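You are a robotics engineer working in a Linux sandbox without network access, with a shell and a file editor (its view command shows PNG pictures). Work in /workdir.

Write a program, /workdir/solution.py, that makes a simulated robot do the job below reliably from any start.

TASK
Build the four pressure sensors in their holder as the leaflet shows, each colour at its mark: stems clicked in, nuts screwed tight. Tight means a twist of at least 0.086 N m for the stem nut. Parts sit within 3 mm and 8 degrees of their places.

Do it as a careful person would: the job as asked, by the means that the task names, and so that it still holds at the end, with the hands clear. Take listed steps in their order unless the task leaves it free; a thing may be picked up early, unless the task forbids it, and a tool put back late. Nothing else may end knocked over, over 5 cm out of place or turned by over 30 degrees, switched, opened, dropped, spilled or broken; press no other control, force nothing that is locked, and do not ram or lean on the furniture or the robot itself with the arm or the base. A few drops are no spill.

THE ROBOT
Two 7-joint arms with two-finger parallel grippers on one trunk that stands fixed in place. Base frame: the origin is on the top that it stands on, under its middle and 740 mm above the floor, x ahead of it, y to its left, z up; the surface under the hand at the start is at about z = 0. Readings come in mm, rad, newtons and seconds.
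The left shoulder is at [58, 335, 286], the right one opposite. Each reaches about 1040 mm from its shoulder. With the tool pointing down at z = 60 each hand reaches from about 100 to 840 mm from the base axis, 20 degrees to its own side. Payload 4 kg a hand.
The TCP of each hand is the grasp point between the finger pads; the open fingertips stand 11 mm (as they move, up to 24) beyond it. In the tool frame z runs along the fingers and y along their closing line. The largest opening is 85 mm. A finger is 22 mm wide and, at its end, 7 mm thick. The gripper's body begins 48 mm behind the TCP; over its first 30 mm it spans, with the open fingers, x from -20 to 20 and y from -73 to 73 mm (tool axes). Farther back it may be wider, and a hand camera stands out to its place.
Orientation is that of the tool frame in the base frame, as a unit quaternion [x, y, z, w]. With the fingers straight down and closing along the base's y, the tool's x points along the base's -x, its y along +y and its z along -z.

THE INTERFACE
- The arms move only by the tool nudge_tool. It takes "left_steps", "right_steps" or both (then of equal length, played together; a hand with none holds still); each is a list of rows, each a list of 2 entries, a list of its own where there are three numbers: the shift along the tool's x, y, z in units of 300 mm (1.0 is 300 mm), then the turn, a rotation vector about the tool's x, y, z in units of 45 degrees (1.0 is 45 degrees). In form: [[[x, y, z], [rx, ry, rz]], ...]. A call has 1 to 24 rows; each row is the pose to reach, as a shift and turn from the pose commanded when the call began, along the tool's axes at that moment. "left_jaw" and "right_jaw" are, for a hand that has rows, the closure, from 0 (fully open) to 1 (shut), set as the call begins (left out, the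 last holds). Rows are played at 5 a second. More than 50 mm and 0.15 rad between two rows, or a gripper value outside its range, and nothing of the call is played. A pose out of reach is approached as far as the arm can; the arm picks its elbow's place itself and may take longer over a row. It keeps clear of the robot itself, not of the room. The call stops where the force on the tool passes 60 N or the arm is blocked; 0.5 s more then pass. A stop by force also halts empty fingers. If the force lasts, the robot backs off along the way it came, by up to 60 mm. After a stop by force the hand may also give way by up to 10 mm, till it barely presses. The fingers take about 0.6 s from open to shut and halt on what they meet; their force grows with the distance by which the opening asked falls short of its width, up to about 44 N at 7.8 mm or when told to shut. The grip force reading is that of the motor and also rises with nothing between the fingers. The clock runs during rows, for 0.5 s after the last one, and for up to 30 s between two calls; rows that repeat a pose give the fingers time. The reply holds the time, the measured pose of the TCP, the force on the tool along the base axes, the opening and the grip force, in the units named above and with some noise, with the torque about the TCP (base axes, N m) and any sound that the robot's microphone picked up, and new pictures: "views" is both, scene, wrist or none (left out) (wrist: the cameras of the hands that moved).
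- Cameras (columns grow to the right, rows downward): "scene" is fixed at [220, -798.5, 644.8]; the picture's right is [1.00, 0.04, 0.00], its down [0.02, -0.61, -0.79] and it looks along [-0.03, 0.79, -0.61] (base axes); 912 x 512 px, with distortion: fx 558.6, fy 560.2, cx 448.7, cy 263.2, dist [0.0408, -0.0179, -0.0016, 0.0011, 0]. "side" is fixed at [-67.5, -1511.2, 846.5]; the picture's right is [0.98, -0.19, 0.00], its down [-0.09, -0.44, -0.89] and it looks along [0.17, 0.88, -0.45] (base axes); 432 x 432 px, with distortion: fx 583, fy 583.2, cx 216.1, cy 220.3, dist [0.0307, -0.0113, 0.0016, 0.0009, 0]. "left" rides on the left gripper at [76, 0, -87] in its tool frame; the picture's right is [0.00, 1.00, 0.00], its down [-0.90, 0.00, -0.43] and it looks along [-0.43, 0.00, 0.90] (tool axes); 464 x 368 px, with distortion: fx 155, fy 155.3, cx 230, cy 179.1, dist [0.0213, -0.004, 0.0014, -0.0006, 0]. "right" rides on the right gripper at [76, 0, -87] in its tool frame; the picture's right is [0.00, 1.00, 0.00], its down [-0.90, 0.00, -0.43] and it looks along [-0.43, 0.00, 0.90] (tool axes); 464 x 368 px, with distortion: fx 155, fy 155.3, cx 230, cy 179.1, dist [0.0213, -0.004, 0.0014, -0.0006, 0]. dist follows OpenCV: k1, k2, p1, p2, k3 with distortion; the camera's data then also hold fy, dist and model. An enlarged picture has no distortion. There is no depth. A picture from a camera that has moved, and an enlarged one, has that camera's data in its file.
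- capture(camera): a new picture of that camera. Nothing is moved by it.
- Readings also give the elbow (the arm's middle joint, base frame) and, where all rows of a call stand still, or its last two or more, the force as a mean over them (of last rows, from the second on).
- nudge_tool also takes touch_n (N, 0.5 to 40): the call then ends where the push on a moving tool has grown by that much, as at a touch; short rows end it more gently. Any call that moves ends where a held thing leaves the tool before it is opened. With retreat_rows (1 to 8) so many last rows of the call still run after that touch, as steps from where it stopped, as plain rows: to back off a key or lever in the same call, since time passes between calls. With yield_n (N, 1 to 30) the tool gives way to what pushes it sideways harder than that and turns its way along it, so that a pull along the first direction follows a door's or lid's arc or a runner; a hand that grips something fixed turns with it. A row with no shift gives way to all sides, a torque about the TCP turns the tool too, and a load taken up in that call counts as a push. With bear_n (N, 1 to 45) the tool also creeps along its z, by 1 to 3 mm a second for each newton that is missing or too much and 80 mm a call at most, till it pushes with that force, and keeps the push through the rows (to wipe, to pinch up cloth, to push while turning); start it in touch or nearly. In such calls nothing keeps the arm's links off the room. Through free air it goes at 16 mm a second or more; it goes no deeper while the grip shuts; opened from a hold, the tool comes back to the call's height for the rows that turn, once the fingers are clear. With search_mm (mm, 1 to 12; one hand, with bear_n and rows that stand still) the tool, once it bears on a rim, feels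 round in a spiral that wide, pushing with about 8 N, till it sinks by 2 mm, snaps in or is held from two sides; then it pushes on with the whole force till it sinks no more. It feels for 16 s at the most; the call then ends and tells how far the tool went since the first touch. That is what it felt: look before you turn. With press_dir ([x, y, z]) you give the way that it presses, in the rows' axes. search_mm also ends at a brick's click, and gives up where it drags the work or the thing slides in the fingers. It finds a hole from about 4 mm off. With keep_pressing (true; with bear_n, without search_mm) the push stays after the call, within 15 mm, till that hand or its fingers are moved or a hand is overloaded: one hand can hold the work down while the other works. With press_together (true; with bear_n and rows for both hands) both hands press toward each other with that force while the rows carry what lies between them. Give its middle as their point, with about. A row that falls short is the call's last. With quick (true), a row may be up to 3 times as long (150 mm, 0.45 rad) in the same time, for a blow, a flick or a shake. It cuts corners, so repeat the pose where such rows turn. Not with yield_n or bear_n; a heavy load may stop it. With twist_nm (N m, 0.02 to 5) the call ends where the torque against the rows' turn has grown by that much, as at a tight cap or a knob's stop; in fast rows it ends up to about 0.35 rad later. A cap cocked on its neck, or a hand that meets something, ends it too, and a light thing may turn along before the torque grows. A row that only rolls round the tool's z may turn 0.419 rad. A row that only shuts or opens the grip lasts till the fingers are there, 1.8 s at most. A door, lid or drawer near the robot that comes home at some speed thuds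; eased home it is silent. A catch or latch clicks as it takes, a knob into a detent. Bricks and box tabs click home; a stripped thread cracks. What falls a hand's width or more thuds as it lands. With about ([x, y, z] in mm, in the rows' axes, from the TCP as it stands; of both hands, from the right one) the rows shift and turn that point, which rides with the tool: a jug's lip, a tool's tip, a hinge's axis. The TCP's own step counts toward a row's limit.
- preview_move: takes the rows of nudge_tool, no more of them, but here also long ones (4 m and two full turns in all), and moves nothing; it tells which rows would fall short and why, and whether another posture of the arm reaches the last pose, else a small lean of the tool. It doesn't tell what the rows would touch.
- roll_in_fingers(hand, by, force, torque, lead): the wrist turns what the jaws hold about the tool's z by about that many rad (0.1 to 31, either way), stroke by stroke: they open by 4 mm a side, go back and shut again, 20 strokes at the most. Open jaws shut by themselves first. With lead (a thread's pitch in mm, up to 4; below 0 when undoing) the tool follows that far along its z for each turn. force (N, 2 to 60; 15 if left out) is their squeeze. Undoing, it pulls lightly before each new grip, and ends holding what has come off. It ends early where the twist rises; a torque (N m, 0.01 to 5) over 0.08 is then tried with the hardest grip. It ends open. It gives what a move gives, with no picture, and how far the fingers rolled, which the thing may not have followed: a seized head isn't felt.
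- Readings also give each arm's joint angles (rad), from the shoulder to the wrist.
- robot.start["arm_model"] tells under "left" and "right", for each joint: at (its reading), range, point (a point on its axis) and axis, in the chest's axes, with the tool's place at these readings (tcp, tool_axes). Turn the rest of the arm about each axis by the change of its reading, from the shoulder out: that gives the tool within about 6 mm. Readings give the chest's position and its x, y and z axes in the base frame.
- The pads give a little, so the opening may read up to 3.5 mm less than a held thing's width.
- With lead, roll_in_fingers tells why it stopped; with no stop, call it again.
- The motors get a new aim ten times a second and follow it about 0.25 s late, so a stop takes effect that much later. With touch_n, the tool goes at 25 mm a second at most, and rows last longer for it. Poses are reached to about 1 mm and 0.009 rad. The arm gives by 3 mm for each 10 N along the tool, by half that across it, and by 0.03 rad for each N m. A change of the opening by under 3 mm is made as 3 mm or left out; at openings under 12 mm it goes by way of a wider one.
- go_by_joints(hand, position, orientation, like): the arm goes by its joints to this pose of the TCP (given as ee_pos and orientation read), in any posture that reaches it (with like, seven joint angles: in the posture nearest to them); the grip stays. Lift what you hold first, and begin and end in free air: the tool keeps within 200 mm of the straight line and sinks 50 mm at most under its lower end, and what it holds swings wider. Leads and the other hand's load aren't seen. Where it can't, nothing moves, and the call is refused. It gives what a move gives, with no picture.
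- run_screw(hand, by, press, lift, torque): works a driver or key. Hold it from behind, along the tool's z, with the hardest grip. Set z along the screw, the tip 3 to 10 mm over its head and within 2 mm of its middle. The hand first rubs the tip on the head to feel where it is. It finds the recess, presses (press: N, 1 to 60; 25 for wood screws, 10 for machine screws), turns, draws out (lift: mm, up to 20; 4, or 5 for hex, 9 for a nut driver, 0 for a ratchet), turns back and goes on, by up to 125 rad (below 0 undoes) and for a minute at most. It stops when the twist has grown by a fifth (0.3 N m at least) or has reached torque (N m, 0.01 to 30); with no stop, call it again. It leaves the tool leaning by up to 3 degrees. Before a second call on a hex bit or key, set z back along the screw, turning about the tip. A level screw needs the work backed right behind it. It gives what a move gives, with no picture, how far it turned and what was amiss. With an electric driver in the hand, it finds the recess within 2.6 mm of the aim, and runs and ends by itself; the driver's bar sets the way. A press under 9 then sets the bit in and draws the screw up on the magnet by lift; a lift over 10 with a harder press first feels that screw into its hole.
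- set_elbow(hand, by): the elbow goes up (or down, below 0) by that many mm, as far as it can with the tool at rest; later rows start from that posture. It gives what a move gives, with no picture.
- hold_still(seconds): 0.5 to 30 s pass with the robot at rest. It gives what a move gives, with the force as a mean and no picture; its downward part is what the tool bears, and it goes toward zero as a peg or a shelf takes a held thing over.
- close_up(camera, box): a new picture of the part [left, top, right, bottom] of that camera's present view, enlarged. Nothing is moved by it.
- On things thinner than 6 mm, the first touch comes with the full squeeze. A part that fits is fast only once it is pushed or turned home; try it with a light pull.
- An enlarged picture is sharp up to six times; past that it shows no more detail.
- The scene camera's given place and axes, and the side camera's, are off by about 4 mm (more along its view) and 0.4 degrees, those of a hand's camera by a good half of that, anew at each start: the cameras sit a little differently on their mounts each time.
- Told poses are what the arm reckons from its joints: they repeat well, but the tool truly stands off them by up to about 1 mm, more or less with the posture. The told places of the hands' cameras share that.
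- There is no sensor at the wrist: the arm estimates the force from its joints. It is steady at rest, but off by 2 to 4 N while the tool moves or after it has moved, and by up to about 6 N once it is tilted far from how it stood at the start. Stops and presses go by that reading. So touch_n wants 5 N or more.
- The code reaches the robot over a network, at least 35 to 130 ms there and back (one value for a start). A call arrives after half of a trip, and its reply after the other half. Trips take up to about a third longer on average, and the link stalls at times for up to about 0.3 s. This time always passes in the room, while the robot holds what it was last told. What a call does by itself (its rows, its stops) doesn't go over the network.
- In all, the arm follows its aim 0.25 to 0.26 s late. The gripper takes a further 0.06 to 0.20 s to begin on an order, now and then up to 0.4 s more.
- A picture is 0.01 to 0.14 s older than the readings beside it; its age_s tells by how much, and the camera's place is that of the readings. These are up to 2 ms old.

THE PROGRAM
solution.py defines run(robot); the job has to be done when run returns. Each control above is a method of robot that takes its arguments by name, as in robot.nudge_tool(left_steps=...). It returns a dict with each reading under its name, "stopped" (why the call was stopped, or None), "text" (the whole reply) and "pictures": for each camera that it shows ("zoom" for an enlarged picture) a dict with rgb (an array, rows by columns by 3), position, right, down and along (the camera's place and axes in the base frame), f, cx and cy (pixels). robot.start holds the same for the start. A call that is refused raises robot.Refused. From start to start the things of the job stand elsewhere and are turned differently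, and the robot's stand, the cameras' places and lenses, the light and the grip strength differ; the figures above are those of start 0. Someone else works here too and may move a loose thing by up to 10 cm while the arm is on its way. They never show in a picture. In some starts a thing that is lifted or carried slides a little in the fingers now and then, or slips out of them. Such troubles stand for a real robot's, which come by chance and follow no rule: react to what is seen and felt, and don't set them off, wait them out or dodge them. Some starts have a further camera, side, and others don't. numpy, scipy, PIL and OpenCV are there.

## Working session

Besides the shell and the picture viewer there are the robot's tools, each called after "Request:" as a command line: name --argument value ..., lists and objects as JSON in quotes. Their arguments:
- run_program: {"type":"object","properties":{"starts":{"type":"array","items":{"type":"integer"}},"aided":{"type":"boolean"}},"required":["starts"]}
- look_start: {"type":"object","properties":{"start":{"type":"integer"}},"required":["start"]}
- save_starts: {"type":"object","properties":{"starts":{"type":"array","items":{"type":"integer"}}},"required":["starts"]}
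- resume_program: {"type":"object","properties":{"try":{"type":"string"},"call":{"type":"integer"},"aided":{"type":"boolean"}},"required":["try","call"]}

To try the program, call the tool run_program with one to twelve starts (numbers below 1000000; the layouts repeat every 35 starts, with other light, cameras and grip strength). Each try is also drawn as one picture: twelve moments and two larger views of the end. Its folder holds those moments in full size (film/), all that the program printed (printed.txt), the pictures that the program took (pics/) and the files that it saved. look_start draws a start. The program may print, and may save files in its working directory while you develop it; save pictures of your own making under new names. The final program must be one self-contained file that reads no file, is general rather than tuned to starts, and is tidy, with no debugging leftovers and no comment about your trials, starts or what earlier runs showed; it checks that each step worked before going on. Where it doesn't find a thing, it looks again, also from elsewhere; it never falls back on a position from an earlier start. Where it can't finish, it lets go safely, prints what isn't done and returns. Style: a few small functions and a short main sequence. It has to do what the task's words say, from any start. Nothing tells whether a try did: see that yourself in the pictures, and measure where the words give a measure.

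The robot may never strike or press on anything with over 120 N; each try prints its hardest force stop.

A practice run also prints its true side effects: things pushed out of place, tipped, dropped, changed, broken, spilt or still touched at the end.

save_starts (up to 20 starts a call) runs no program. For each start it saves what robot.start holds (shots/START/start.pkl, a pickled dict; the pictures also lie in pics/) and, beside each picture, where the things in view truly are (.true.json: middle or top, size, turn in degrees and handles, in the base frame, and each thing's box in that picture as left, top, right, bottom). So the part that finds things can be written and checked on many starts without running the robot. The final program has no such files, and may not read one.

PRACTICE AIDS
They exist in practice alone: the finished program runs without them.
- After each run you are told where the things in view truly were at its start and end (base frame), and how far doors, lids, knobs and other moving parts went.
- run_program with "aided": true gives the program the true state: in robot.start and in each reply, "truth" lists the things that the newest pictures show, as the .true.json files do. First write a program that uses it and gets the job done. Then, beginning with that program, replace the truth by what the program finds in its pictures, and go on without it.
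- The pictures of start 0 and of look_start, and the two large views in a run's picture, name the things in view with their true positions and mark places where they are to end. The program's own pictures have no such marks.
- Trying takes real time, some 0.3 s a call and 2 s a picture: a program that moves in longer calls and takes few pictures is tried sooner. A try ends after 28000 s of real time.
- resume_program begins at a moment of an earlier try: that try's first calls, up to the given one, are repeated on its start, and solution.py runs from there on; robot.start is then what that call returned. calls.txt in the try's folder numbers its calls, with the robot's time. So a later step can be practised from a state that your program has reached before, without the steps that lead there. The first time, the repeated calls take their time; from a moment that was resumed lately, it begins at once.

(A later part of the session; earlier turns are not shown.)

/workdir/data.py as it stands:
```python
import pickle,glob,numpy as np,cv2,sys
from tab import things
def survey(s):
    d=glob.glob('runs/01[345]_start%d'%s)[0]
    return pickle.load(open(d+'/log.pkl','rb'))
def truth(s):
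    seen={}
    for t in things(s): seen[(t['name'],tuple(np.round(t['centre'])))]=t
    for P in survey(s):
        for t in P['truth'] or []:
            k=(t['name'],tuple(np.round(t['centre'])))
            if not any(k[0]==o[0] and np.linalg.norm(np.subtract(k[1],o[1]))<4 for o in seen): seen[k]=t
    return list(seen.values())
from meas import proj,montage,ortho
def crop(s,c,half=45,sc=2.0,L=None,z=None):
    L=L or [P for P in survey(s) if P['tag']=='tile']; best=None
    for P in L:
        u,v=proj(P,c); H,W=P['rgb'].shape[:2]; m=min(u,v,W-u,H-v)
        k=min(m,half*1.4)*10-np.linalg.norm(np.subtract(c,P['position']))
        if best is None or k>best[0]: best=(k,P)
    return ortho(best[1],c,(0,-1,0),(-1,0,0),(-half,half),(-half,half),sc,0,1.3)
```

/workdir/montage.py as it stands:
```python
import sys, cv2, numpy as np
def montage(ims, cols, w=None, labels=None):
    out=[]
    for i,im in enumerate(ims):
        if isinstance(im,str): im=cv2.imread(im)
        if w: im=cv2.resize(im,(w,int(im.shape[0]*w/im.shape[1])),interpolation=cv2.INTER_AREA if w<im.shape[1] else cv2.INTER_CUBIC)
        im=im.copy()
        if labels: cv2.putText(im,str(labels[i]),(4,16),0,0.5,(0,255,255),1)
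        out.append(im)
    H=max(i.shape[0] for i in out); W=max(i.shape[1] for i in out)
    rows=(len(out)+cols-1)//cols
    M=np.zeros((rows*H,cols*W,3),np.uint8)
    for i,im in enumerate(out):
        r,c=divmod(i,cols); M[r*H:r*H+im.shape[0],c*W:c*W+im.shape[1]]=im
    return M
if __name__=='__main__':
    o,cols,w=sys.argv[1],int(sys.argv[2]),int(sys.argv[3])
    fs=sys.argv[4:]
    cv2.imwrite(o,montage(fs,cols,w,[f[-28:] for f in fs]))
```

```bash
cd /workdir; cat src/c_vision.py src/d_scene.py
```

```text
# ---------------------------------------------------------------- pictures

HUES = {"red": (-3, 22), "yellow": (-83, 14), "green": (-148, 22), "blue": (125, 32), "wood": (-55, 13),
        "brass": (-72, 22)}


class View:
    """An undistorted picture with its camera's pose; screens are the things known to stand in it."""

    def __init__(self, picture, correction=np.eye(4), screens=()):
        axes = Rot.from_matrix(np.stack([picture[name] for name in ("right", "down", "along")], 1)).as_matrix()
        self.pose = frame(axes, picture["position"]) @ correction
        self.f, self.centre = picture["f"], np.array([picture["cx"], picture["cy"]]) - 0.33
        self.rgb, self.screens, self.layers = np.float32(picture["rgb"]), list(screens), {}

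    @property
    def eye(self):
        return self.pose[:3, 3]

    def pixels(self, points):
        inside = local(self.pose, points)
        return np.float32(inside[..., :2] * (self.f / np.maximum(inside[..., 2:], 1e-3)) + self.centre)

    def shows(self, points, margin=0):
        pixels = self.pixels(points)
        return ((pixels >= margin) & (pixels <= np.array(self.rgb.shape[1::-1]) - 1 - margin)).all(-1)

    def sample(self, image, points):
        """The image at a table of points; nan outside the picture."""
        return cv2.remap(image, self.pixels(points), None, cv2.INTER_LINEAR, borderValue=(np.nan,) * 3)

    def layer(self, look):
        """How much each pixel has that look; a clear edge is a step of 1."""
        if not self.layers:
            smooth = cv2.GaussianBlur(self.rgb, (0, 0), 0.7)
            tints = (smooth[::4, ::4] + 1).reshape(-1, 3)
            tints /= tints.mean(1, keepdims=True)
            cast = np.median(tints[np.ptp(tints, axis=1) <= max(0.3, np.ptp(tints, axis=1).min())], 0)
            burnt = np.clip((smooth[..., 1:2] - 225) / 25, 0, 1)
            red, green, blue = cv2.split(np.log(smooth / (cast + burnt * (1 - cast)) + 8))
            strength, self.hue = cv2.cartToPolar(red - green, blue - green, angleInDegrees=True)
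            light = 3 * np.log(cv2.transform(smooth, np.full((1, 3), 1 / 3)) + 8)
            self.layers = {"vivid": np.clip((strength - 0.15) / 0.3, 0, 1), "light": light, "dark": -light}
            self.layers["plain"] = 1 - self.layers["vivid"]
        if look not in self.layers:
            hue, width = HUES[look]
            self.layers[look] = self.layers["vivid"] * np.clip((width - abs(wrap(self.hue - hue, 360))) / 6 + 0.5, 0, 1)
        return self.layers[look]

    def contrast(self, look, points, outward):
        if look == "any":
            return abs(self.contrast("light", points, outward))
        layer = self.layer(look)
        return np.clip(self.sample(layer, points - outward) - self.sample(layer, points + outward), -1, 1)

    def outline(self, thing, others=()):
        """A thing's edges, look by look: points on them, the outward directions there, and which are in sight."""
        eye, solids, edges = local(thing.pose, self.eye), thing.shape.solids, {}
        loops = [(solid.rim(eye), solid.look, solid) for solid in solids if solid.look]
        loops += [(loop, look, None) for loop, look in thing.shape.prints if np.linalg.det(eye - loop[:3]) > 0]
        for loop, look, owner in loops:
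            sides = np.roll(loop, -1, 0) - loop
            lengths = np.r_[0, np.cumsum(norm(np.cross(sides, unit(eye - loop)), axis=1) + 1e-6)]
            places = np.interp(np.arange(0.5, lengths[-1] / thing.shape.grain) * thing.shape.grain, lengths,
                               np.arange(len(lengths)))
            index = places.astype(int) % len(loop)
            points = loop[index] + (places % 1)[:, None] * sides[index]
            outward = unit(np.cross(sides[index], eye - points))
            bare = np.ones(len(points), bool)
            for solid in solids:
                if owner and solid.look and solid is not owner:
                    bare &= ~solid.hides(eye, points + 0.7 * outward, -np.inf)
            edges.setdefault(thing.colour if look == "own" else look, []).append(np.hstack([points, outward])[bare])
        for look, found in edges.items():
            found = np.vstack(found)
            points, outward = carried(thing.pose, found[:, :3]), found[:, 3:] @ thing.pose[:3, :3].T
            seen = ~self.hidden(np.vstack([points + outward, points - outward]), others).reshape(2, -1).any(0)
            if len(points):
                yield look, points, outward, seen

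    def hidden(self, points, others=()):
        return hidden(self.eye, points, [*self.screens, *others])

    def edge(self, look, points, outward, reach):
        """How far outward of each point the picture shows that edge, how clearly, and a pixel's size there."""
        pixel = np.median(local(self.pose, points)[:, 2]) / self.f
        steps = np.linspace(-1, 1, 21) * max(reach, 2 * pixel)
        near = max(0.8 * pixel, steps[1] - steps[0]) * outward
        line = points + steps[:, None, None] * outward
        slope = norm(self.sample(self.rgb, line + near) - self.sample(self.rgb, line - near), axis=2)
        strength = np.nan_to_num(slope / (slope + 40) * np.clip(2 * self.contrast(look, line, 2.5 * near), 0, 1))
        peak = strength.max(0)
        weights = np.maximum(strength - 0.75 * peak, 0) + 1e-9
        return steps @ weights / weights.sum(0), np.clip(peak / 0.15 - 0.3, 0, 1), pixel


def search(views, thing, poses, shifts, probe, others=()):
    """Of the poses, each moved by each of the shifts, the one whose outline shows best, and its score (1 at most)."""
    best = -1.0, None
    for pose in poses:
        edges = [(view.contrast(look, points + shifts[:, None], probe * outward), seen)
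                 for view in views for look, points, outward, seen in view.outline(thing.at(pose), others)]
        if edges:
            contrasts, seen = map(np.hstack, zip(*edges))
            pictured = np.isfinite(contrasts)
            count = 0.65 * pictured[:, seen].sum(1) + 0.35 * np.maximum(pictured.sum(1), len(seen) / len(views))
            scores = np.nansum(contrasts[:, seen], 1) / count
            if scores.max() > best[0]:
                best = scores.max(), shifted(pose, shifts[scores.argmax()])
    return best


def likeness(views, thing, others=(), probe=1.2):
    return search(views, thing, [thing.pose], np.zeros((1, 3)), probe, others)[0]


def freedom(slide, swing, axes=np.eye(3)):
    """How far a thing may be off along (mm) and about (degrees) the given axes."""
    return np.kron(np.eye(2), axes) * np.r_[slide, np.multiply(swing, DEG)]


def fit(views, thing, spread, others=(), reaches=(3, 2, 1, 1)):
    """The thing, slid and turned until its outline lies on the edges in the pictures."""
    used = np.zeros(6)
    for reach in reaches:
        rows, middle = [np.zeros((0, 9))], thing.middle
        for view in views:
            for look, points, outward, seen in view.outline(thing, others):
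                gaps, clear, pixel = view.edge(look, points, outward, reach)
                rates = np.hstack([outward, np.cross(points - middle, outward)]) @ spread
                rows.append(np.c_[rates, gaps, clear * seen, np.full(len(gaps), 0.15 + 0.5 * abs(pixel))])
        rows, step = np.vstack(rows), np.zeros(6)
        rates, (gaps, clear, noise) = rows[:, :6], rows[:, 6:].T
        for tolerance in (1, 0.5, 0.25, 0.1):
            weights = clear / noise ** 2 / (1 + ((gaps - rates @ step) / (noise + tolerance * reach)) ** 2) ** 2
            step = np.linalg.solve((rates.T * weights) @ rates + np.eye(6), rates.T @ (weights * gaps) - used)
        used += step
        move = spread @ step
        thing = thing.at(frame(Rot.from_rotvec(move[3:]).as_matrix(), middle + move[:3]) @ shifted(thing.pose, -middle))
    return thing


def pad_faces(opening):
    """The light side faces of both fingers, which the hand's camera sees."""
    end = fingertip(opening) - 4.52
    faces = [oblong(34.07, 5.1, 11, 34.07 / 2 - end, side * (opening / 2 + 4.13)) @ turn(Y, 90 * DEG).T for side in (-1, 1)]
    return Shape("pads", [Solid(*faces, np.zeros((1, 3)))], prints=[(face, "light") for face in faces], grain=1.2)


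def calibrate(views, tool, opening):
    """What has to be added to the told pose of a hand's camera for the fingers to show where they are."""
    pads = Thing(pad_faces(opening), tool)
    for shifts in grid(*[span(-9, 9, 0.8)] * 3), grid([0], [0], span(-5, 5, 0.2)):
        pose = search(views, pads, [pads.pose], shifts @ tool[:3, :3].T, 0.6)[1]
        pads = fit(views, pads.at(frame(tool[:3, :3], pose[:3, 3])), freedom([3] * 3, [0.3] * 3), reaches=(0.8, 0.5, 0.3))
    return inv(views[0].pose) @ tool @ inv(pads.pose) @ views[0].pose


# ---------------------------------------------------------------- finding things

LEVEL = freedom([10, 10, 0], [0, 0, 10])
EVERYWHERE = ((-60, 1200), (-780, 780))


def patches(views, look, known, area=EVERYWHERE, height=8, step=3):
    """Connected groups of places at that height that have the look and are not covered by a known thing."""
    axes = [span(*limits, step) for limits in area]
    cells = grid(*axes, [height]).reshape(len(axes[0]), -1, 3)
    marked = np.zeros(cells.shape[:2], bool)
    for view in views:
        layer = view.layer(look)
        if look == "dark":
            width = int(30 * view.f / view.eye[2]) | 1
            layer = cv2.morphologyEx(layer, cv2.MORPH_TOPHAT, np.ones((width, width))) / 4
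        found = view.sample(layer, cells) > 0.5
        found[found] = (unit(view.eye - cells[found])[:, 2] > 0.6) & ~view.hidden(cells[found], known)
        marked |= found
    for thing in known:
        marked[marked] = thing.distance(cells[marked]) > 4
    marked = cv2.morphologyEx(np.uint8(marked), cv2.MORPH_CLOSE, np.ones((3, 3)))
    count, labels = cv2.connectedComponents(marked)
    stout = cv2.erode(marked, np.ones((2, 2))) > 0
    return [cells[labels == label] for label in np.unique(labels[stout])]


def best_views(views, points):
    """The views that show any of the points from the camera place that looks on them most steeply."""
    points = np.reshape(points, (-1, 3))
    showing = [view for view in views if view.shows(points).any()]

    def merit(view):
        alike = [other for other in showing if norm(other.eye - view.eye) < 85]
        shown = np.any([other.shows(points, 12) for other in alike], 0) & ~view.hidden(points)
        return unit(view.eye - points.mean(0))[2] + shown.mean(), alike

    return max(map(merit, showing), key=lambda pair: pair[0], default=(0, []))[1]


def support(things, places):
    """The height of the holder, block or sensor that is well under each place."""
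    heights = np.arange(0.5, 26)
    columns = (places[:, None] * [1, 1, 0] + grid([-3, 3], [-3, 3], heights)).reshape(-1, 3)
    filled = np.zeros(len(columns), bool)
    for thing in things:
        if thing.shape in (HOLDER, BAR, SENSOR):
            filled |= thing.distance(columns) < 0
    return (filled.reshape(len(places), 4, -1) * (heights + 0.5)).max(2).min(1)


def turnings(shape, rest, step):
    period = 2 * np.pi / (shape.sides if abs(rest[2, 2]) > 0.99 else 1)
    return frame(turn(UP, span(0, period, step)[:-1])) @ rest


def sockets(things):
    """The poses in which a stem can stand."""
    holes = {BAR: [(x, 0, 7) for x in BAR_HOLES], SENSOR: [(0, 0, 8)]}
    return [thing.pose @ frame(origin=hole) for thing in things for hole in holes.get(thing.shape, [])]


def match_patch(views, part, rest, cells, others):
    """The score and pose of the part, resting in that way, that best explains a patch."""
    size = np.ptp(carried(rest, part.shape.corners)[:, :2], axis=0).max()
    views, place = best_views(views, cells), cells.mean(0) * [1, 1, 0]
    near = [other for other in others if other.distance(place[None])[0] < 60 + other.shape.height]
    matches = [search(views, part, [pose], grid(*[span(-6, 6, 2)] * 2, [0]), 3, near) for pose in sockets(near)
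               if part.shape is STEM and norm(pose[:2, 3] - place[:2]) < 35]
    if views and norm(np.ptp(cells, axis=0)) > 0.45 * size:
        floor, rays = support(near, cells), views[0].eye - cells
        rise = floor + carried(rest, part.shape.middle)[0, 2] - cells[:, 2]
        spots = np.c_[(cells + rays * (rise / rays[:, 2])[:, None])[:, :2], floor]
        place[2] = floor.max()
        matches.append(search(views, part, shifted(turnings(part.shape, rest, 9 / size), place), spots - place, 3, near))
    score, pose = best_of(matches, 0.3)
    if pose is None:
        return 0.0, None
    part = fit(views, part.at(pose), LEVEL, near, reaches=(3, 2))
    return (score + likeness(views, part, near, 1.5)) / 2 - 0.1 * (rest is not part.shape.rests[0]), part.pose


def best_of(matches, least=0.0):
    return max([(least, None), *matches], key=lambda match: match[0])


def track(views, thing, others, reach=5):
    """Corrects the pose of a thing that stands about where it was thought to; gives how well it shows there."""
    score, pose = search(views, thing, [thing.pose], grid(*[span(-reach, reach, 1)] * 2, [0]), 1.5, others)
    if score > 0.25:
        thing.pose = fit(views, thing.at(pose), freedom([3, 3, 0], [0, 0, 50 / thing.shape.radius]), others, (2, 1, 1)).pose
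    return score


def settle(views, part, others):
    """The pose of a part seen from two places: level on its support, unless the views show that it is not."""
    level = fit(views, part, LEVEL, others)
    free = fit(views, level, freedom([5] * 3, [10] * 3), others, (4, 3, 2, 1, 1))
    askew = angle_between(free.pose, level.pose) > 7 * DEG or norm(free.middle - level.middle) > 3
    return free.pose if askew or part.shape is STEM else level.pose


def track_held(view, part, tool):
    """The pose of a part between the pads, where it may have slid."""
    axes, middle = tool[:3, :3], part.middle
    poses = frame(turn(axes[:, 1], span(-24, 24, 4) * DEG), middle) @ shifted(part.pose, -middle)
    pose = search([view], part, poses, grid(span(-10, 10, 1), [0], span(-10, 14, 1)) @ axes.T, 1)[1]
    stayed = fit([view], part, freedom([1, 0.3, 1], [0.5, 1.5, 0.5], axes), reaches=(2, 1, 1))
    slid = fit([view], part.at(pose), freedom([4, 0.3, 4], [0.5, 5, 0.5], axes), reaches=(2, 1, 1))
    return slid.pose if likeness([view], slid, probe=0.8) > likeness([view], stayed, probe=0.8) + 0.15 else stayed.pose


def find_part(views, part, others, area=EVERYWHERE):
    """The score and pose of the best match of a part within an area."""
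    alike = [other for other in others if other.shape.berth
             or (other.shape not in (TABLE, HOLDER, MARK) if part.shape is GROMMET else other.colour == part.colour)]
    groups, matches = [cells for cells in patches(views, part.colour, alike, area) if len(cells) < 600], []
    for rest in part.shape.rests:
        if best_of(matches)[0] < 0.7:
            matches += [match_patch(views, part, rest, cells, others) for cells in groups]
    return best_of(matches)


def find_holder(views):
    """The holder, by its row of four marks."""
    marks = [cells.mean(0) for colour in COLOURS for cells in patches(views, colour, []) if 30 < len(cells) < 400]
    matches = []
    for first, last in permutations(marks, 2):
        place, yaw = (first + last) / 2, np.arctan2(*(last - first)[1::-1])
        if abs(norm(last - first) - np.ptp(POCKETS)) < 25 and min(norm(mark - place) for mark in marks) < 45:
            poses = frame(turn(UP, yaw + span(-6, 6, 1.5) * DEG), place) @ frame(origin=[0, -MARK_ROW, -8])
            shifts = grid(*[span(-14, 14, 2)] * 2, [0])
            matches.append(search(best_views(views, [first, place, last]), Thing(POCKET_RIMS), poses, shifts, 2))
    pose = best_of(matches, 0.4)[1]
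    return None if pose is None else fit(best_views(views, pose[:3, 3]), Thing(HOLDER, pose), LEVEL).pose


def find_marks(views, holder):
    """The colours of the holder's marks, in the order of its pockets."""
    def amount(colour, x):
        spots = carried(holder.pose, grid([x - 16, x + 16], span(-6, 6, 3) + MARK_ROW, [8.3]))
        return sum(np.nansum(view.sample(view.layer(colour), spots[None])) for view in views)

    amounts = {(colour, x): amount(colour, x) for colour in COLOURS for x in POCKETS}
    return max(permutations(COLOURS), key=lambda colours: sum(map(amounts.get, zip(colours, POCKETS))))


def find_leaflet(views, holder):
    """The leaflet, which stands behind the holder and faces it."""
    leaflet = Thing(LEAFLET)
    poses = holder.pose @ frame(turn(UP, span(-40, 40, 3) * DEG), [0, 170, 0])
    shifts = grid(span(-360, 360, 10), span(-160, 160, 10), [0]) @ holder.pose[:3, :3].T
    return fit(views, leaflet.at(search(views, leaflet, poses, shifts, 9)[1]), 3 * LEVEL, reaches=(10, 6, 4)).pose


def find_wooden(views, shape, known):
    """The stem block or the carton, if it shows."""
    matches, step = [], shape.grain / 2
    for cells in patches(views, "wood", known, height=shape.height, step=step):
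        place = cells.mean(0) * [1, 1, 0]
        if len(cells) * step ** 2 > 3000:
            poses, shifts = shifted(turnings(shape, frame(), 2 * step / shape.radius), place), cells * [1, 1, 0] - place
            matches.append(search(best_views(views, cells), Thing(shape), poses, shifts, step, known))
    pose = best_of(matches, 0.4)[1]
    return None if pose is None else fit(best_views(views, carried(pose, shape.corners)), Thing(shape, pose), LEVEL,
                                         known, reaches=(2 * step, step, step / 2)).pose
```

```bash
cd /workdir; cat src/e_robot.py
```

```text
# ---------------------------------------------------------------- the robot

DOWN = frame(np.diag([-1, 1, -1]))
ROWS = 24
TOUCH = 6


class Trouble(Exception):
    """A step did not work."""


class Arm:
    def __init__(self, cell, side):
        start = cell.robot.start
        self.cell, self.side = cell, side
        self.links = Linkage(start["arm_model"][side], frame(np.transpose(start["chest axes"]), start["chest position"]))
        self.lens = View(cell.robot.capture(camera=side)["pictures"][side])
        self.lens.pose = inv(self.pose) @ self.lens.pose
        self.correction = frame()
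        self.part = self.hold = None    # the part in the fingers, and its pose in the tool frame
        self.shunned = []               # poses that have not worked

    @property
    def pose(self):
        readings = self.cell.readings
        return frame(Rot.from_quat(readings[f"{self.side}_orientation"]).as_matrix(), readings[f"{self.side}_ee_pos"])

    @property
    def opening(self):
        return self.cell.readings[f"{self.side}_opening"]

    def call(self, control, **arguments):
        """Uses a control that moves the arm; gives why it stopped early, if it did."""
        self.cell.readings = reply = getattr(self.cell.robot, control)(**arguments)
        self.cell.snapped |= "snap" in reply["text"].partition("heard")[2]
        if self.part:
            self.part.pose = self.pose @ self.hold
            if self.opening < 5 or "left the" in (reply["stopped"] or ""):
                self.part = None
                raise Trouble("it slipped out of the fingers")
        return reply["stopped"]

    def nudge(self, shifts, turns, **options):
        steps = np.stack([shifts / 300, turns / (45 * DEG)], 1).tolist()
        return self.call("nudge_tool", **{f"{self.side}_steps": steps}, **options)

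    def follow(self, poses, **options):
        start = self.pose
        for first in range(0, len(poses), ROWS):
            rows = inv(start) @ poses[first:first + ROWS]
            stopped = self.nudge(rows[:, :3, 3], Rot.from_matrix(rows[:, :3, :3]).as_rotvec(), **options)
            if stopped:
                return stopped
            start = start @ rows[-1]

    def move(self, *poses):
        """Follows the rows and comes to rest."""
        stopped = self.follow(np.array(poses + poses[-1:] * 3))
        if stopped or gap_between(self.pose, poses[-1]) > 12:
            raise Trouble(f"the {self.side} arm fell short ({stopped or 'out of reach'})")

    def align(self, pose):
        for _ in range(3):
            self.move(*line(self.pose, pose, 15))
            if gap_between(self.pose, pose) < 0.4:
                break

    def lower(self, pose):
        """Goes gently towards the pose until the hand touches something; gives how far it is left above it."""
        self.follow(np.array([*line(self.pose, pose, 1.9), pose]), touch_n=TOUCH)
        return self.pose[2, 3] - pose[2, 3]

    def bear(self, force):
        self.follow(np.array([self.pose] * 8), bear_n=force, press_dir=(-self.pose[2, :3]).tolist())

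    def grip(self, opening):
        self.follow(np.array([self.pose] * 3), **{f"{self.side}_jaw": float(np.clip(1 - opening / 85, 0, 1))})

    def release(self):
        self.part = None
        self.grip(self.opening + 11)

    def roll(self, angle, advance, **options):
        shares = np.linspace(0, 1, int(abs(angle) / 0.39) + 2)[1:]
        along = np.outer([*shares, 1], UP)
        return self.nudge(advance * along, angle * along, **options)

    def close_up(self, box):
        picture = self.cell.robot.close_up(camera=self.side, box=[int(edge) for edge in box])["pictures"]["zoom"]
        return View(picture, self.correction, [Thing(gripper(round(self.opening))[0], self.pose)])

    def picture(self, points, border):
        """A close-up of the points and of that much round them."""
        pixels = self.lens.pixels(local(self.pose, points)[:, None] + border * np.array([X, -X, Y, -Y])).reshape(-1, 2)
        size = np.array(self.lens.rgb.shape[1::-1])
        half = size / 2 * np.clip((np.ptp(pixels, axis=0) / size).max(), 1 / 6, 1)
        middle = np.clip((pixels.min(0) + pixels.max(0)) / 2, half, size - half)
        return self.close_up([*(middle - half), *(middle + half)])

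    def clearance(self, poses, opening, things, load=None, berth=0):
        """The least room, up to 20 mm, between the things and the arm in any of the poses."""
        balls = gripper(round(opening))[1]
        if load:
            filling = grid(*[span(axis.min(), axis.max(), 8) for axis in load.shape.corners.T])
            balls = np.vstack([balls, np.c_[carried(self.hold, filling), np.zeros(len(filling))]])
        poses = poses.reshape(-1, 4, 4)
        spine = self.links.spine(poses)
        centres = np.vstack([*carried(poses, balls[:, :3]), spine])
        radii, room = np.r_[np.tile(balls[:, 3], len(poses)), np.full(len(spine), 55)], 20
        for thing in things:
            near = np.flatnonzero(centres[:, 2] - radii < thing.middle[2] + thing.shape.radius + room)
            near = near[norm(centres[near] - thing.middle, axis=1) - radii[near] < thing.shape.radius + room]
            if len(near):
                room = min(room, (thing.distance(centres[near]) - 1.15 * radii[near]).min() - max(berth, thing.shape.berth))
        return room

    def crowding(self, poses, opening, things):
        """A penalty for poses that come close to things; room underneath counts little."""
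        if self.clearance(poses, opening, things) < 0.6:
            return np.inf
        return max(8 / self.clearance(raised(poses, 6), opening, things) - 1, 0)

    def effort(self, poses):
        """What speaks against each pose, things apart; infinite if the arm can't take it."""
        strain = self.links.strain(self.links.postures(poses))
        tilt, slant = np.arccos(np.clip(-poses[..., 2, 2], -1, 1)), abs(poses[..., 2, 1])
        cost = 3 * strain ** 2 + 1.5 * tilt ** 2 + 3 * slant + self.cell.outside(self.links.wrists(poses)) / 150
        for pose in self.shunned:
            cost = cost + 3 * np.exp(-(gap_between(poses, pose) / 60) ** 2 - (angle_between(poses, pose) / 0.5) ** 2)
        return np.where((strain < 1) & (tilt < 68 * DEG) & (poses[..., 2, :] @ [103, 0, -74, 1] > 15), cost, np.inf)

    def posture_at(self, pose):
        """The posture at a pose near the present one, with the roll counted on from the joint's reading."""
        posture, roll = self.links.postures(pose), self.links.roll_sign * self.cell.readings[f"{self.side}_joint angles"][-1]
        posture[-1] = roll + wrap(posture[-1] - roll)
        return posture

    def way_to(self, poses):
        return abs(self.links.postures(poses) - self.posture_at(self.pose)) @ [0.3, 0.3, 0.3, 0.1, 0.1, 0.1]

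    def crossing(self, first, last, straight):
        """The rows between two poses on which the joints turn evenly, with the TCP on an arc or kept straight."""
        ends, count = np.array([self.posture_at(first), self.links.postures(last)]), 20
        for _ in range(2):
            shares = np.linspace(0, 1, count + 1)[:, None]
            poses, kept = self.links.forward(ends[0] + shares * (ends[1] - ends[0]))[1], slice(0 if straight else 2, 3)
            poses[:, kept, 3] = first[kept, 3] + shares * (last - first)[kept, 3]
            count = int(count * strides(poses[1:], poses[:-1], 42).max()) + 1
        return poses

    def routes(self, goal):
        """Ways up, across and down to the goal that are clear of all things, the lowest first."""
        things = self.cell.others(self.part)
        for height in sorted({max(height, min(self.pose[2, 3], goal[2, 3])) for height in (70, 110, 150, 220, 300, 380)}):
            first, last = [raised(pose, max(height - pose[2, 3], 0)) for pose in (self.pose, goal)]
            for straight in (True, False):
                across = self.crossing(first, last, straight)
                strain = self.links.strain(self.links.postures(across))
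                if strain.max() < max(1.25, strain[0] + 0.5) and self.clearance(across, self.opening, things, self.part, 8) > 0:
                    yield np.array([*line(self.pose, first), *across, last, *line(last, goal)])
                    break

    def can_follow(self, poses):
        rows = inv(self.pose) @ poses
        steps = np.stack([rows[:, :3, 3] / 300, Rot.from_matrix(rows[:, :3, :3]).as_rotvec() / (45 * DEG)], 1).tolist()
        return "fall short" not in self.cell.robot.preview_move(**{f"{self.side}_steps": steps})["text"]

    def travel(self, goal, *later):
        """Goes to the goal, if there is a way to it and on through the later poses."""
        for route in islice(self.routes(goal), 3):
            samples = route[np.unique(np.linspace(0, len(route) - 1, ROWS - len(later)).round().astype(int))]
            if self.can_follow(np.array([*samples, *later])):
                self.move(*route)
                return True
        return False

    def park(self):
        pose = frame(turn(UP, np.pi), self.links.shoulder + [270, 0, 140]) @ DOWN
        if gap_between(self.pose, pose) > 15:
            self.travel(pose)


class Cell:
    """The robot and what is known of the things round it."""

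    def __init__(self, robot):
        self.robot, self.readings, self.snapped = robot, robot.start, False
        self.arms = [Arm(self, side) for side in ("left", "right")]
        self.holder, self.leaflet, self.bar, self.carton = map(Thing, (HOLDER, LEAFLET, BAR, CARTON))
        self.marks, self.parts = [], []

    def others(self, *apart):
        things = [*FIXTURES, self.holder, self.leaflet, self.bar, self.carton, *self.marks, *self.parts]
        return [thing for thing in things if thing.pose is not None and thing not in apart]

    def outside(self, points):
        """How far the points lie outside the area that the known things span."""
        hull = ConvexHull(np.vstack([thing.corners[:, :2] for thing in self.others() if thing.shape is not TABLE]))
        return (points[..., :2] @ hull.equations[:, :2].T + hull.equations[:, 2]).max(-1).clip(0)

    def go_to_best(self, options, costs, penalty):
        """Each option is a series of tool poses. Takes the best arm to the start of the best; gives arm and index."""
        penalty = lru_cache(None)(penalty)
        for _ in range(12):
            efforts = [arm.effort(options).max(1) + arm.way_to(options[:, 0]) + (np.inf if other.part else 0)
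                       for arm, other in permutations(self.arms)]
            total, (side, index) = cheapest(np.add(costs, efforts), lambda side, index: penalty(self.arms[side], index))
            if np.isinf(total):
                break
            self.arms[1 - side].park()
            if self.arms[side].travel(*options[index]):
                return self.arms[side], index
            self.arms[side].shunned.append(options[index, 0])
        raise Trouble("no hand can get there")
```

```bash
cd /workdir; cat src/f_job.py
```

```text
# ---------------------------------------------------------------- looking

HIGH, CLOSE = 350, 120      # heights of the TCP for a survey and for a close look
TILES = [(left, top, left + 132, top + 105) for left in (108, 224) for top in (0, 89)]


def viewpoints(target, height):
    """Tool poses at that height in which the camera has the target straight ahead, clear of the fingers."""
    leans = np.vstack([turn(X, span(-30, 30, 15) * DEG), turn(Y, np.array([-30, -15, 15, 30]) * DEG)])
    poses = shifted((spins(ROUND)[:, None] @ DOWN @ frame(leans)).reshape(-1, 4, 4), target) @ frame(origin=-76 * X)
    return shifted(poses, poses[:, :3, 2] * ((height - poses[:, 2, 3]) / poses[:, 2, 2])[:, None])


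def prepare(cell):
    """Lifts the hands clear and finds how their cameras sit."""
    for arm in cell.arms:
        arm.move(*line(arm.pose, raised(arm.pose, HIGH - arm.pose[2, 3])))
        faces = [carried(arm.pose, face) for face, _ in pad_faces(arm.opening).prints]
        views = [arm.picture(face, 9) for face in faces]
        arm.correction = calibrate(views, arm.pose, arm.opening)


def scan(cell, spot, facing):
    """A wide picture of the table round a spot, and four enlarged ones."""
    options = viewpoints(spot * [1, 1, 0], HIGH)[:, None]
    arm, _ = cell.go_to_best(options, options[:, 0, :3, 0] @ facing,
                             lambda arm, index: arm.crowding(options[index], arm.opening, cell.others()))
    return arm.close_up((0, 0, *arm.lens.rgb.shape[1::-1])), [arm.close_up(box) for box in TILES]


def meet_holder(cell):
    """Finds the holder and lists the parts that its marks ask for."""
    for spot in grid([380, 600], [-50, 250, -350], [0]):
        tiles = scan(cell, spot, X)[1]
        cell.holder.pose = find_holder(tiles)
        if cell.holder.pose is not None:
            break
    else:
        raise Trouble("the holder is not to be seen")
    for colour, x in zip(find_marks(tiles, cell.holder), POCKETS):
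        cell.marks.append(Thing(MARK, cell.holder.pose @ frame(origin=(x, MARK_ROW, 7.3)), colour))
        cell.parts.append(Part(SENSOR, None, colour, f"{colour} sensor", cell.holder,
                               frame(turn(UP, 90 * DEG), (x, 0, SENSOR.seat))))
    for shape, sensor in list(product((STEM, GROMMET, NUT), cell.parts)):
        cell.parts.append(Part(shape, None, "dark" if shape is GROMMET else sensor.colour, f"{sensor.name}'s {shape.name}",
                               sensor, raised(frame(), shape.seat - SENSOR.seat)))


def survey(cell, spots, facing, least):
    """Looks over the spots for all things whose places are not known."""
    wide, tiles = zip(*[scan(cell, spot, facing) for spot in spots])
    tiles = sum(tiles, [])
    if cell.leaflet.pose is None:
        cell.leaflet.pose = find_leaflet(wide, cell.holder)
    for thing, views in (cell.bar, tiles), (cell.carton, wide):
        if thing.pose is None:
            thing.pose = find_wooden(views, thing.shape, cell.others())
    for part in sorted(cell.parts, key=lambda part: -part.shape.radius):
        if part.pose is None:
            score, pose = find_part(tiles, part, cell.others())
            part.pose = pose if score > least else None


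def survey_table(cell, swing=0.0):
    spots = np.array([(x, y, 0) for x in (-310, 10, 330) for y in (-170, 50)])
    survey(cell, carried(cell.holder.pose, spots), turn(UP, swing) @ cell.holder.pose[:3, 1], 0.35)


def inspect(cell, part):
    """Measures a part and its neighbours in two close views; tells whether it is there."""
    spot, others = np.minimum(part.middle, [np.inf, np.inf, 25]), cell.others(part)
    options = viewpoints(spot, CLOSE)[:, None] @ frame(origin=[-38 * Y, 38 * Y])
    around = spot + ring(part.shape.radius, 0, 6)

    def penalty(arm, index):
        eyes = (options[index] @ arm.lens.pose)[:, :3, 3]
        return arm.crowding(options[index], arm.opening, others) + 4 * np.mean([hidden(eye, around, others) for eye in eyes])

    arm, index = cell.go_to_best(options, abs(options[:, 0, :3, 1] @ part.pose[:3, 2]), penalty)
    views = [arm.picture(spot[None], 65)]
    arm.move(*line(*options[index]))
    views.append(arm.picture(spot[None], 65))
    for other in cell.holder, cell.bar, *cell.parts:
        if other in others and other.distance(spot[None])[0] < 55:
            track(views, other, cell.others(other))
    score, pose = find_part(views, part, others, spot[:2, None] + [-50, 50])
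    part.pose = settle(views, part.at(pose), others) if score > 0.45 else None
    return part.pose is not None


def locate(cell, part):
    """Finds a loose part: where it was last seen, else round there, else anywhere on the table."""
    if part.pose is not None:
        spot = part.middle
        if inspect(cell, part):
            return
        survey(cell, [spot], cell.holder.pose[:3, 1], 0.5)
    if part.pose is None or not inspect(cell, part):
        survey_table(cell, next(cell.swings))
        if part.pose is None or not inspect(cell, part):
            raise Trouble("it is not to be seen")


# ---------------------------------------------------------------- picking and placing

APPROACH = 38               # height over a grip from which the hand takes its last look
NUDGES = [(0, 0), (0, 0), (1.7, 0), (-1.7, 0), (3.4, 0), (-3.4, 0), (0, 1.5), (0, -1.5)]


def destinations(cell, part):
    """Where a part may be taken, and at what cost: to its seat, or else to a free spot for a better grip."""
    seats = part.goal @ spins(2 if part.shape is SENSOR else ROUND)
    spots = part.middle * [1, 1, 0] + grid(*[span(-300, 300, 20)] * 2, [0])
    room = np.min([thing.distance(spots + 5 * UP) - 15 * thing.shape.berth
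                   for thing in cell.others(part) if thing.shape is not TABLE], 0)
    spot = spots[np.argmax(room.clip(None, 70) - norm(spots - part.middle, axis=1) / 10 - 5 * cell.outside(spots))]
    spares, tools = np.vstack([shifted(spins(12) @ rest, spot) for rest in part.shape.rests]), grasps(part.shape)[0][::4, None]
    onward = np.min([arm.effort(spares @ tools) + arm.effort(seats @ tools).min(1, keepdims=True) for arm in cell.arms], (0, 1))
    return np.vstack([seats, spares]), np.r_[np.zeros(len(seats)), 4 + 4 * part.detours + onward.clip(0, 12)]


def reach_for(cell, part):
    """Takes a hand over the part, for the grip that best suits both ends of its way; gives arm, grip and width."""
    tools, widths, drawbacks = grasps(part.shape)
    turns, others = spins(part.shape.sides), cell.others(part)
    picks = (part.pose @ turns)[:, None] @ tools
    tips = picks[..., 2, 3] + fingertip(widths) * picks[..., 2, 2] - 11 * abs(picks[..., 2, 0])
    spin, kind = np.nonzero((picks[..., 2, 2] < -0.37) & (abs(picks[..., 2, 1]) < 0.25) & (tips > 0))
    kinds, rank = np.unique(kind, return_inverse=True)
    goals, detours = destinations(cell, part)
    picks, places = picks[spin, kind], goals @ tools[kinds, None]
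    ends = {arm: detours + arm.effort(places) for arm in cell.arms}

    @lru_cache(None)
    def end_penalty(arm, k):
        total, _ = cheapest(ends[arm][k], lambda goal: arm.crowding(places[k, goal], widths[kinds[k]] + 11, others))
        return total - ends[arm][k].min()

    def penalty(arm, index):
        crowding = 2 * arm.crowding(picks[index], widths[kind[index]] + 4, others)
        return crowding if np.isinf(crowding) else crowding + end_penalty(arm, rank[index])

    costs = drawbacks[kind] + [ends[arm].min(1)[rank] for arm in cell.arms]
    arm, index = cell.go_to_best(np.stack([raised(picks, APPROACH), picks], 1), costs, penalty)
    width = widths[kind[index]]
    arm.grip(width + 4 + np.clip(arm.clearance(raised(picks[index], 6), width + 4, others) - 2, 0, 8))
    return arm, turns[spin[index]] @ tools[kind[index]], width


def pick(cell, part):
    arm, grip, width = reach_for(cell, part)
    if track([arm.picture(part.corners, 10)], part, cell.others(part)) < 0.25:
        raise Trouble("it is no longer there")
    tool = part.pose @ grip
    arm.align(shifted(tool, APPROACH * (UP - tool[2, 1] * tool[:3, 1])))
    if arm.lower(tool) < 2.5:
        if cell.readings["stopped"]:
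            arm.move(raised(arm.pose, 1))
        arm.grip(width - 2.3 if part.shape is GROMMET else 0)
        if -3.5 < arm.opening - width < 1.5:
            arm.part, arm.hold = part, shifted(inv(grip), local(arm.pose, tool[:3, 3]) * [1, 0, 1])
            return arm
        arm.grip(max(width, arm.opening) + 5)
    arm.shunned.append(tool)
    raise Trouble("the fingers did not get hold of it")


def carry(cell, arm, may_seat=True):
    """Takes the held part over its seat, or else over a free spot; gives the pose that it is to be lowered to."""
    part = arm.part
    goals, detours = destinations(cell, part)
    places, others = goals @ inv(arm.hold), cell.others(part)
    hovers = shifted(places, np.outer(20 + (detours == 0) * (part.shape.mouth - part.shape.seat), UP))
    _, index = cell.go_to_best(np.stack([hovers, places], 1), np.where(may_seat | (detours > 0), detours, np.inf),
                               lambda arm, index: arm.crowding(raised(places[index], 4), arm.opening + 11, others))
    return goals[index], detours[index] == 0


def put_down(arm, goal):
    arm.part.detours += 1
    arm.lower(raised(goal @ inv(arm.hold), -3))
    arm.release()


def insert(cell, arm, goal):
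    """Lowers the held part into its seat, looking again and feeling a little aside each time that it catches."""
    part, depth = arm.part, arm.part.shape.mouth - arm.part.shape.seat
    seat = inv(part.base.pose) @ goal
    for nudge in NUDGES:
        view = arm.picture(np.vstack([part.corners, ring(30, 20) + part.goal[:3, 3] * [1, 1, 0]]),
                           45 if part.shape is SENSOR else 6)
        if track([view], part.base, cell.others(part.base)) < 0.25:
            raise Trouble("its seat is not to be seen")
        arm.hold = inv(arm.pose) @ track_held(view, part, arm.pose)
        across = unit(arm.pose[:3, 1] * [1, 1, 0])
        tool = shifted(part.base.pose @ seat @ inv(arm.hold), nudge[0] * np.cross(across, UP) + nudge[1] * across)
        arm.align(raised(tool, depth + 5))
        if arm.lower(raised(tool, -3)) < 0.55 * depth:
            arm.release()
            part.pose, part.placed = part.goal, True
            return
        arm.move(*line(arm.pose, raised(arm.pose, 20)))
    raise Trouble("it does not go in")


def fetch(cell, part):
    locate(cell, part)
    arm = pick(cell, part)
    try:
        goal, seated = carry(cell, arm)
        insert(cell, arm, goal) if seated else put_down(arm, goal)
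    finally:
        if arm.part:
            put_down(arm, carry(cell, arm, may_seat=False)[0])


# ---------------------------------------------------------------- pressing and screwing

TORQUE = 0.14               # N m, well over the 0.086 asked for
FREE_TURNS = 5.4            # of the thread's six
PITCH = 1.0


def stand_over(cell, part, tips, opening, sweep=0.0):
    """Takes a hand upright over a placed part, with room to roll; gives it and its pose with the tips at that height."""
    sensor = part if part.shape is SENSOR else part.base
    others = [thing for thing in cell.others(sensor) if norm((thing.middle - sensor.middle)[:2]) > 8]
    rolls = frame(turn(UP, span(0, sweep, 20 * DEG)))
    poses = raised(spins(ROUND)[:, None] @ DOWN @ rolls, tips + fingertip(opening) - SENSOR.seat)
    lows, lift = sensor.pose @ poses, 85 - tips
    arm, index = cell.go_to_best(np.hstack([raised(lows[:, :1], lift), lows]), 0,
                                 lambda arm, index: arm.crowding(lows[index], opening, others))
    arm.grip(opening)
    if track([arm.picture(sensor.corners, 8)], sensor, cell.others(sensor)) < 0.25:
        raise Trouble("its sensor is not to be seen")
    arm.align(raised(sensor.pose @ poses[index, 0], 12 if part is sensor else lift - 8))
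    return arm, sensor.pose @ poses[index, 0]


def press(cell, part):
    """Feels with the fingertips that the part's top is as low as it should be, and presses it home if need be."""
    opening, forces = {SENSOR: (0, [12]), STEM: (0, [25, 45]), GROMMET: (13.5, [15, 30]), NUT: (10.5, [])}[part.shape]
    arm, tool = stand_over(cell, part, part.shape.seat + part.shape.height, opening)
    arm.lower(raised(tool, -5))
    for force in forces:
        if arm.pose[2, 3] - tool[2, 3] > (-2.5 if part.shape is STEM and not cell.snapped else 2):
            arm.bear(force)
    excess = arm.pose[2, 3] - tool[2, 3]
    arm.move(*line(arm.pose, raised(arm.pose, 25)))
    if abs(excess) > 2.5:
        part.placed = False
        raise Trouble(f"its top is {excess:.0f} mm off its height")
    if part.shape is STEM and not cell.snapped:
        raise Trouble("it has not clicked")


def screw(cell, part):
    """Runs the nut down its thread in long strokes, then tightens it to the torque."""
    sweep = 240 * DEG
    arm, tool = stand_over(cell, part, NUT.seat + 11, 25, sweep)
    if arm.lower(tool) > 3:
        raise Trouble("the fingers did not get round it")
    for _ in range(int(FREE_TURNS * 2 * np.pi / sweep)):
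        arm.grip(12)
        if arm.opening < 13:
            arm.grip(25)
            part.placed = False
            raise Trouble("it is not on its stem")
        arm.roll(sweep, PITCH * sweep / (2 * np.pi))
        arm.grip(25)
        arm.roll(-sweep, -PITCH * sweep / (2 * np.pi))
    arm.roll(sweep / 2, 0)
    arm.align(tool @ frame(turn(UP, sweep / 2), 4 * UP))
    if not any(arm.call("roll_in_fingers", hand=arm.side, by=2 * np.pi, lead=PITCH, torque=TORQUE) for _ in range(8)):
        raise Trouble("it does not get tight")


# ---------------------------------------------------------------- the job

def build_in(cell, part):
    """One attempt at a part; one that is only put down for a better grip stays to be done."""
    if not part.placed:
        cell.snapped = False
        fetch(cell, part)
    if part.placed:
        if part.shape is NUT:
            screw(cell, part)
        press(cell, part)
        part.done = True


def build_step(cell, parts):
    for part in parts * 8:
        try:
            if not part.done:
                build_in(cell, part)
        except Trouble as trouble:
            print(f"{part.name}: {trouble}")


def run(robot):
    cell = Cell(robot)
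    try:
        prepare(cell)
        meet_holder(cell)
        survey_table(cell)
        for shape in SENSOR, STEM, GROMMET, NUT:
            build_step(cell, [part for part in cell.parts if part.shape is shape])
        for arm in cell.arms:
            arm.park()
    except (Trouble, robot.Refused) as trouble:
        print(f"stopped: {trouble}")
    print("not done:", ", ".join(part.name for part in cell.parts if not part.done) or "nothing")
```

```bash
cd /workdir; cat lib.py fake.py t_plan.py t_all.py; ls; ls runs 2>/dev/null | tail -5; ls tries 2>/dev/null | tail -5
```

```text
import glob as _g
for _f in sorted(_g.glob('/workdir/src/*.py')): exec(compile(open(_f).read(),_f,'exec'))
import pickle,time,sys
from data import survey as survey_log,truth
from montage import montage
np.set_printoptions(precision=2,suppress=True,linewidth=170)
def draw(view,things,sc=2,others=(),at=None,half=None):
    im=cv2.resize(np.uint8(view.rgb[...,::-1]),None,fx=sc,fy=sc,interpolation=cv2.INTER_CUBIC)
    for t in things:
        if t is None or t.pose is None: continue
        for look,p,o,seen in view.outline(t,[x for x in others if x is not t]):
            for (u,v),k in zip(view.pixels(p),seen):
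                if abs(u)<5000 and abs(v)<5000: cv2.circle(im,(int(((u+.5)*sc-.5)*16),int(((v+.5)*sc-.5)*16)),16,(255,255,0) if k else (255,0,255),-1,cv2.LINE_AA,4)
    if at is not None:
        u,v=view.pixels(np.array(at,float)); im=cv2.getRectSubPix(im,(2*half,2*half),(float(u*sc),float(v*sc)))
    return im
def load_views(s):
    L=survey_log(s); corr={}
    for h in ('left','right'):
        corr[h]=pickle.load(open('tmp/padcorr.pkl','rb'))[2*s+(h=='right')]
    V={k:[View(P,corr[P['hand']],[Thing(gripper(85)[0],frame(P['R'],P['p']))]) for P in L if P['tag']==k] for k in('wide','tile')}
    return V['wide'],V['tile'],corr
NAMES={'sensor':'wheel sensor','stem':'sensor stem','grommet':'rubber grommet','nut':'stem nut'}
def scene(s):
    S={x.name:x for x in (SENSOR,STEM,NUT,GROMMET,HOLDER,BAR,CARTON,LEAFLET,MARK)}
    return [Thing(S[n],p,c) for n,p,c in pickle.load(open('tmp/scene%d.pkl'%s,'rb'))]
Thing.__repr__=Part.__repr__=lambda s:getattr(s,'name','') or s.colour+' '+s.shape.name
Shape.__repr__=lambda s:s.name
# offline stand-in for the robot: ideal kinematics, no pictures
from lib import *
class Fake:
    class Refused(Exception): pass
    def __init__(s,n):
        s.start=pickle.load(open('shots/%d/start.pkl'%n,'rb')); s.r=dict(s.start); s.rows=0; s.cell=None; s.trace=[]
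    def capture(s,camera): return s.start
    def preview_move(s,**k): return {'text':'ok'}
    def nudge_tool(s,**k):
        s.r=dict(s.r,text='',stopped=None)
        for i,h in enumerate(('left','right')):
            if h+'_steps' not in k: continue
            st=np.array(k[h+'_steps']); assert len(st)<=24; s.rows+=len(st)
            T=frame(Rot.from_quat(s.r[h+'_orientation']).as_matrix(),s.r[h+'_ee_pos'])
            P=T@frame(Rot.from_rotvec(st[:,1]*45*DEG).as_matrix(),st[:,0]*300); A=np.vstack([T[None],P]); s.trace+=list(P)
            assert gap_between(A[1:],A[:-1]).max()<50 and angle_between(A[1:],A[:-1]).max()<0.15,(gap_between(A[1:],A[:-1]).max(),angle_between(A[1:],A[:-1]).max())
            L=s.cell.arms[i].links
            s.r[h+'_ee_pos']=list(P[-1,:3,3]); s.r[h+'_orientation']=list(Rot.from_matrix(P[-1,:3,:3]).as_quat()); s.r[h+'_joint angles']=[0]*6+[L.roll_sign*L.postures(P[-1])[-1]]
            if h+'_jaw' in k: s.r[h+'_opening']=85*(1-k[h+'_jaw'])
        return s.r
def make(n):
    f=Fake(n); c=f.cell=Cell(f); T=scene(n)
    for t in T:
        for x in (c.holder,c.leaflet,c.bar,c.carton):
            if x.shape is t.shape: x.pose=t.pose
    c.marks=[t for t in T if t.shape is MARK]
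    for m,x in zip(c.marks,POCKETS): c.parts.append(Part(SENSOR,None,m.colour,m.colour+' sensor',c.holder,frame(turn(UP,90*DEG),(x,0,8))))
    for sh,se in list(product((STEM,GROMMET,NUT),c.parts)): c.parts.append(Part(sh,None,'dark' if sh is GROMMET else se.colour,se.colour+' '+sh.name,se,raised(frame(),sh.seat-8)))
    for p in c.parts:
        t=next((t for t in T if t.shape is p.shape and t.colour==p.colour),None)
        if t: p.pose=t.pose; T.remove(t)
    for a in c.arms: a.move(*line(a.pose,raised(a.pose,350-a.pose[2,3])))
    return c
import os; os.environ['OMP_NUM_THREADS']=os.environ['OPENBLAS_NUM_THREADS']='1'
from fake import *
from multiprocessing import Pool
verbose=len(sys.argv)>2
def job(n):
    c=make(n); out=[]; t00=time.time()
    for sh in (SENSOR,STEM,GROMMET,NUT):
      for p in [p for p in c.parts if p.shape is sh and p.pose is not None]*3:
        if p.done: continue
        t0=time.time(); stage='reach'
        try:
            at=p.middle
            arm,g,w=reach_for(c,p); tool=p.pose@g; cl=arm.clearance(raised(tool,6),w+4,c.others(p)); e1=arm.effort(tool)
            arm.move(*line(arm.pose,tool)); arm.grip(w); arm.part,arm.hold=p,inv(g); stage='carry'; k=len(c.robot.trace)
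            goal,seated=carry(c,arm); top=max((T@arm.hold)[2,3] for T in c.robot.trace[k:]); arm.move(*line(arm.pose,goal@g)); e2=arm.effort(arm.pose); t2=np.arccos(-arm.pose[2,2].clip(-1,1))/DEG; arm.release()
            msg='  %s %s %s w%.0f tilt %.0f/%.0f eff %.1f/%.1f clr %.1f top %.0f %s'%(p.name,at.round(),arm.side,w,np.arccos(-tool[2,2].clip(-1,1))/DEG,t2,e1,e2,cl,top,'' if seated else 'STAGED')
            if seated:
                p.placed=p.done=True; stage='over'
                arm,tool=stand_over(c,p,*((48,25,240*DEG) if sh is NUT else (sh.seat+sh.height,0))); arm.move(*line(arm.pose,tool))
            else: p.detours+=1
            if verbose or (not seated and p.detours>1) or cl<2.5 or e1+e2>6 or top>200 or time.time()-t0>10: out.append(msg+' %.1fs'%(time.time()-t0))
        except Trouble as e:
            out.append('  FAIL %s %s %s %s %.1fs'%(p.name,at.round(),stage,e,time.time()-t0))
            for a in c.arms: a.part=None
    print(n,"staged",sum(p.detours for p in c.parts),'%.0fs'%(time.time()-t00),*['\n'+o for o in out],flush=True)
import lib
lib.track=lambda *a,**k:1; Arm.picture=lambda *a:None
Pool(2).map(job,eval(sys.argv[1]),1)
import os; os.environ['OMP_NUM_THREADS']=os.environ['OPENBLAS_NUM_THREADS']='1'
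from lib import *
cv2.setNumThreads(1)
from multiprocessing import Pool
def job(s):
    t0=time.time(); W,T,corr=load_views(s)
    h=Thing(HOLDER,find_holder(T)); l=Thing(LEAFLET,find_leaflet(W,h)); b=Thing(BAR,find_wooden(T,BAR,[l])); c=find_wooden(W,CARTON,[l,b]); c=None if c is None else Thing(CARTON,c); t1=time.time()
    f=lambda t,V,p=2:'-' if t is None else '%.2f'%likeness(V if p>2 else best_views(V,carried(t.pose,t.shape.corners)),t,probe=p)
    out='%d H%s %.0f L%s B%s C%s'%(s,f(h,T),np.arctan2(h.pose[1,0],h.pose[0,0])/DEG,f(l,W,6),f(b,T),f(c,W,6))
    known=[t for t in (h,l,b,c) if t]+[Thing(MARK,h.pose@frame(origin=(x,MARK_ROW,7.3)),k) for k,x in zip(find_marks(T,h),POCKETS)]; TR=truth(s); rows=[]
    for shape in (SENSOR,STEM,NUT,GROMMET):
        for col in COLOURS:
            p=Thing(shape,None,col if shape is not GROMMET else 'dark')
            sc,pose=find_part(T,p,FIXTURES+known)
            if pose is None: out+=' MISS '+str(p); continue
            p.pose=pose; V=best_views(T,p.middle)
            p=fit(V,p,LEVEL,known); sc2=likeness(V,p,known,2); known.append(p)
            e=min((p.middle-t['centre'] for t in TR if t['name']==NAMES[shape.name]),key=norm)
            rows.append((shape.name,sc,sc2,*e))
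            if norm(e[:2])>5 or abs(e[2])>4 or sc<0.62: out+=' [%s %.2f %.2f %s tz%.1f]'%(p,sc,sc2,e.round(0),p.pose[2,2])
    pickle.dump([(t.shape.name,t.pose,t.colour) for t in known],open('tmp/scene%d.pkl'%s,'wb'))
    print(out,'%.0f+%.0fs'%(t1-t0,time.time()-t1),flush=True); return rows
R=sum(Pool(2).map(job,eval(sys.argv[1]),1),[])
for n in NAMES:
    A=np.array([r[1:] for r in R if r[0]==n]); A=A[norm(A[:,2:],axis=1)<8]; print(n,len(A),'min',A[:,:2].min(0),'mean',A.mean(0),'std',A.std(0))
ba.py
colstat.py
data.py
devlib.py
exp.py
fake.py
lib.py
meas.py
montage.py
mos.py
old
padfit.py
pics
plotlay.py
runs
shots
showlog.py
solution.py
src
start0
t_all.py
t_fix.py
t_plan.py
tab.py
tmp
015_start30
015_start31
015_start32
015_start33
015_start34
```

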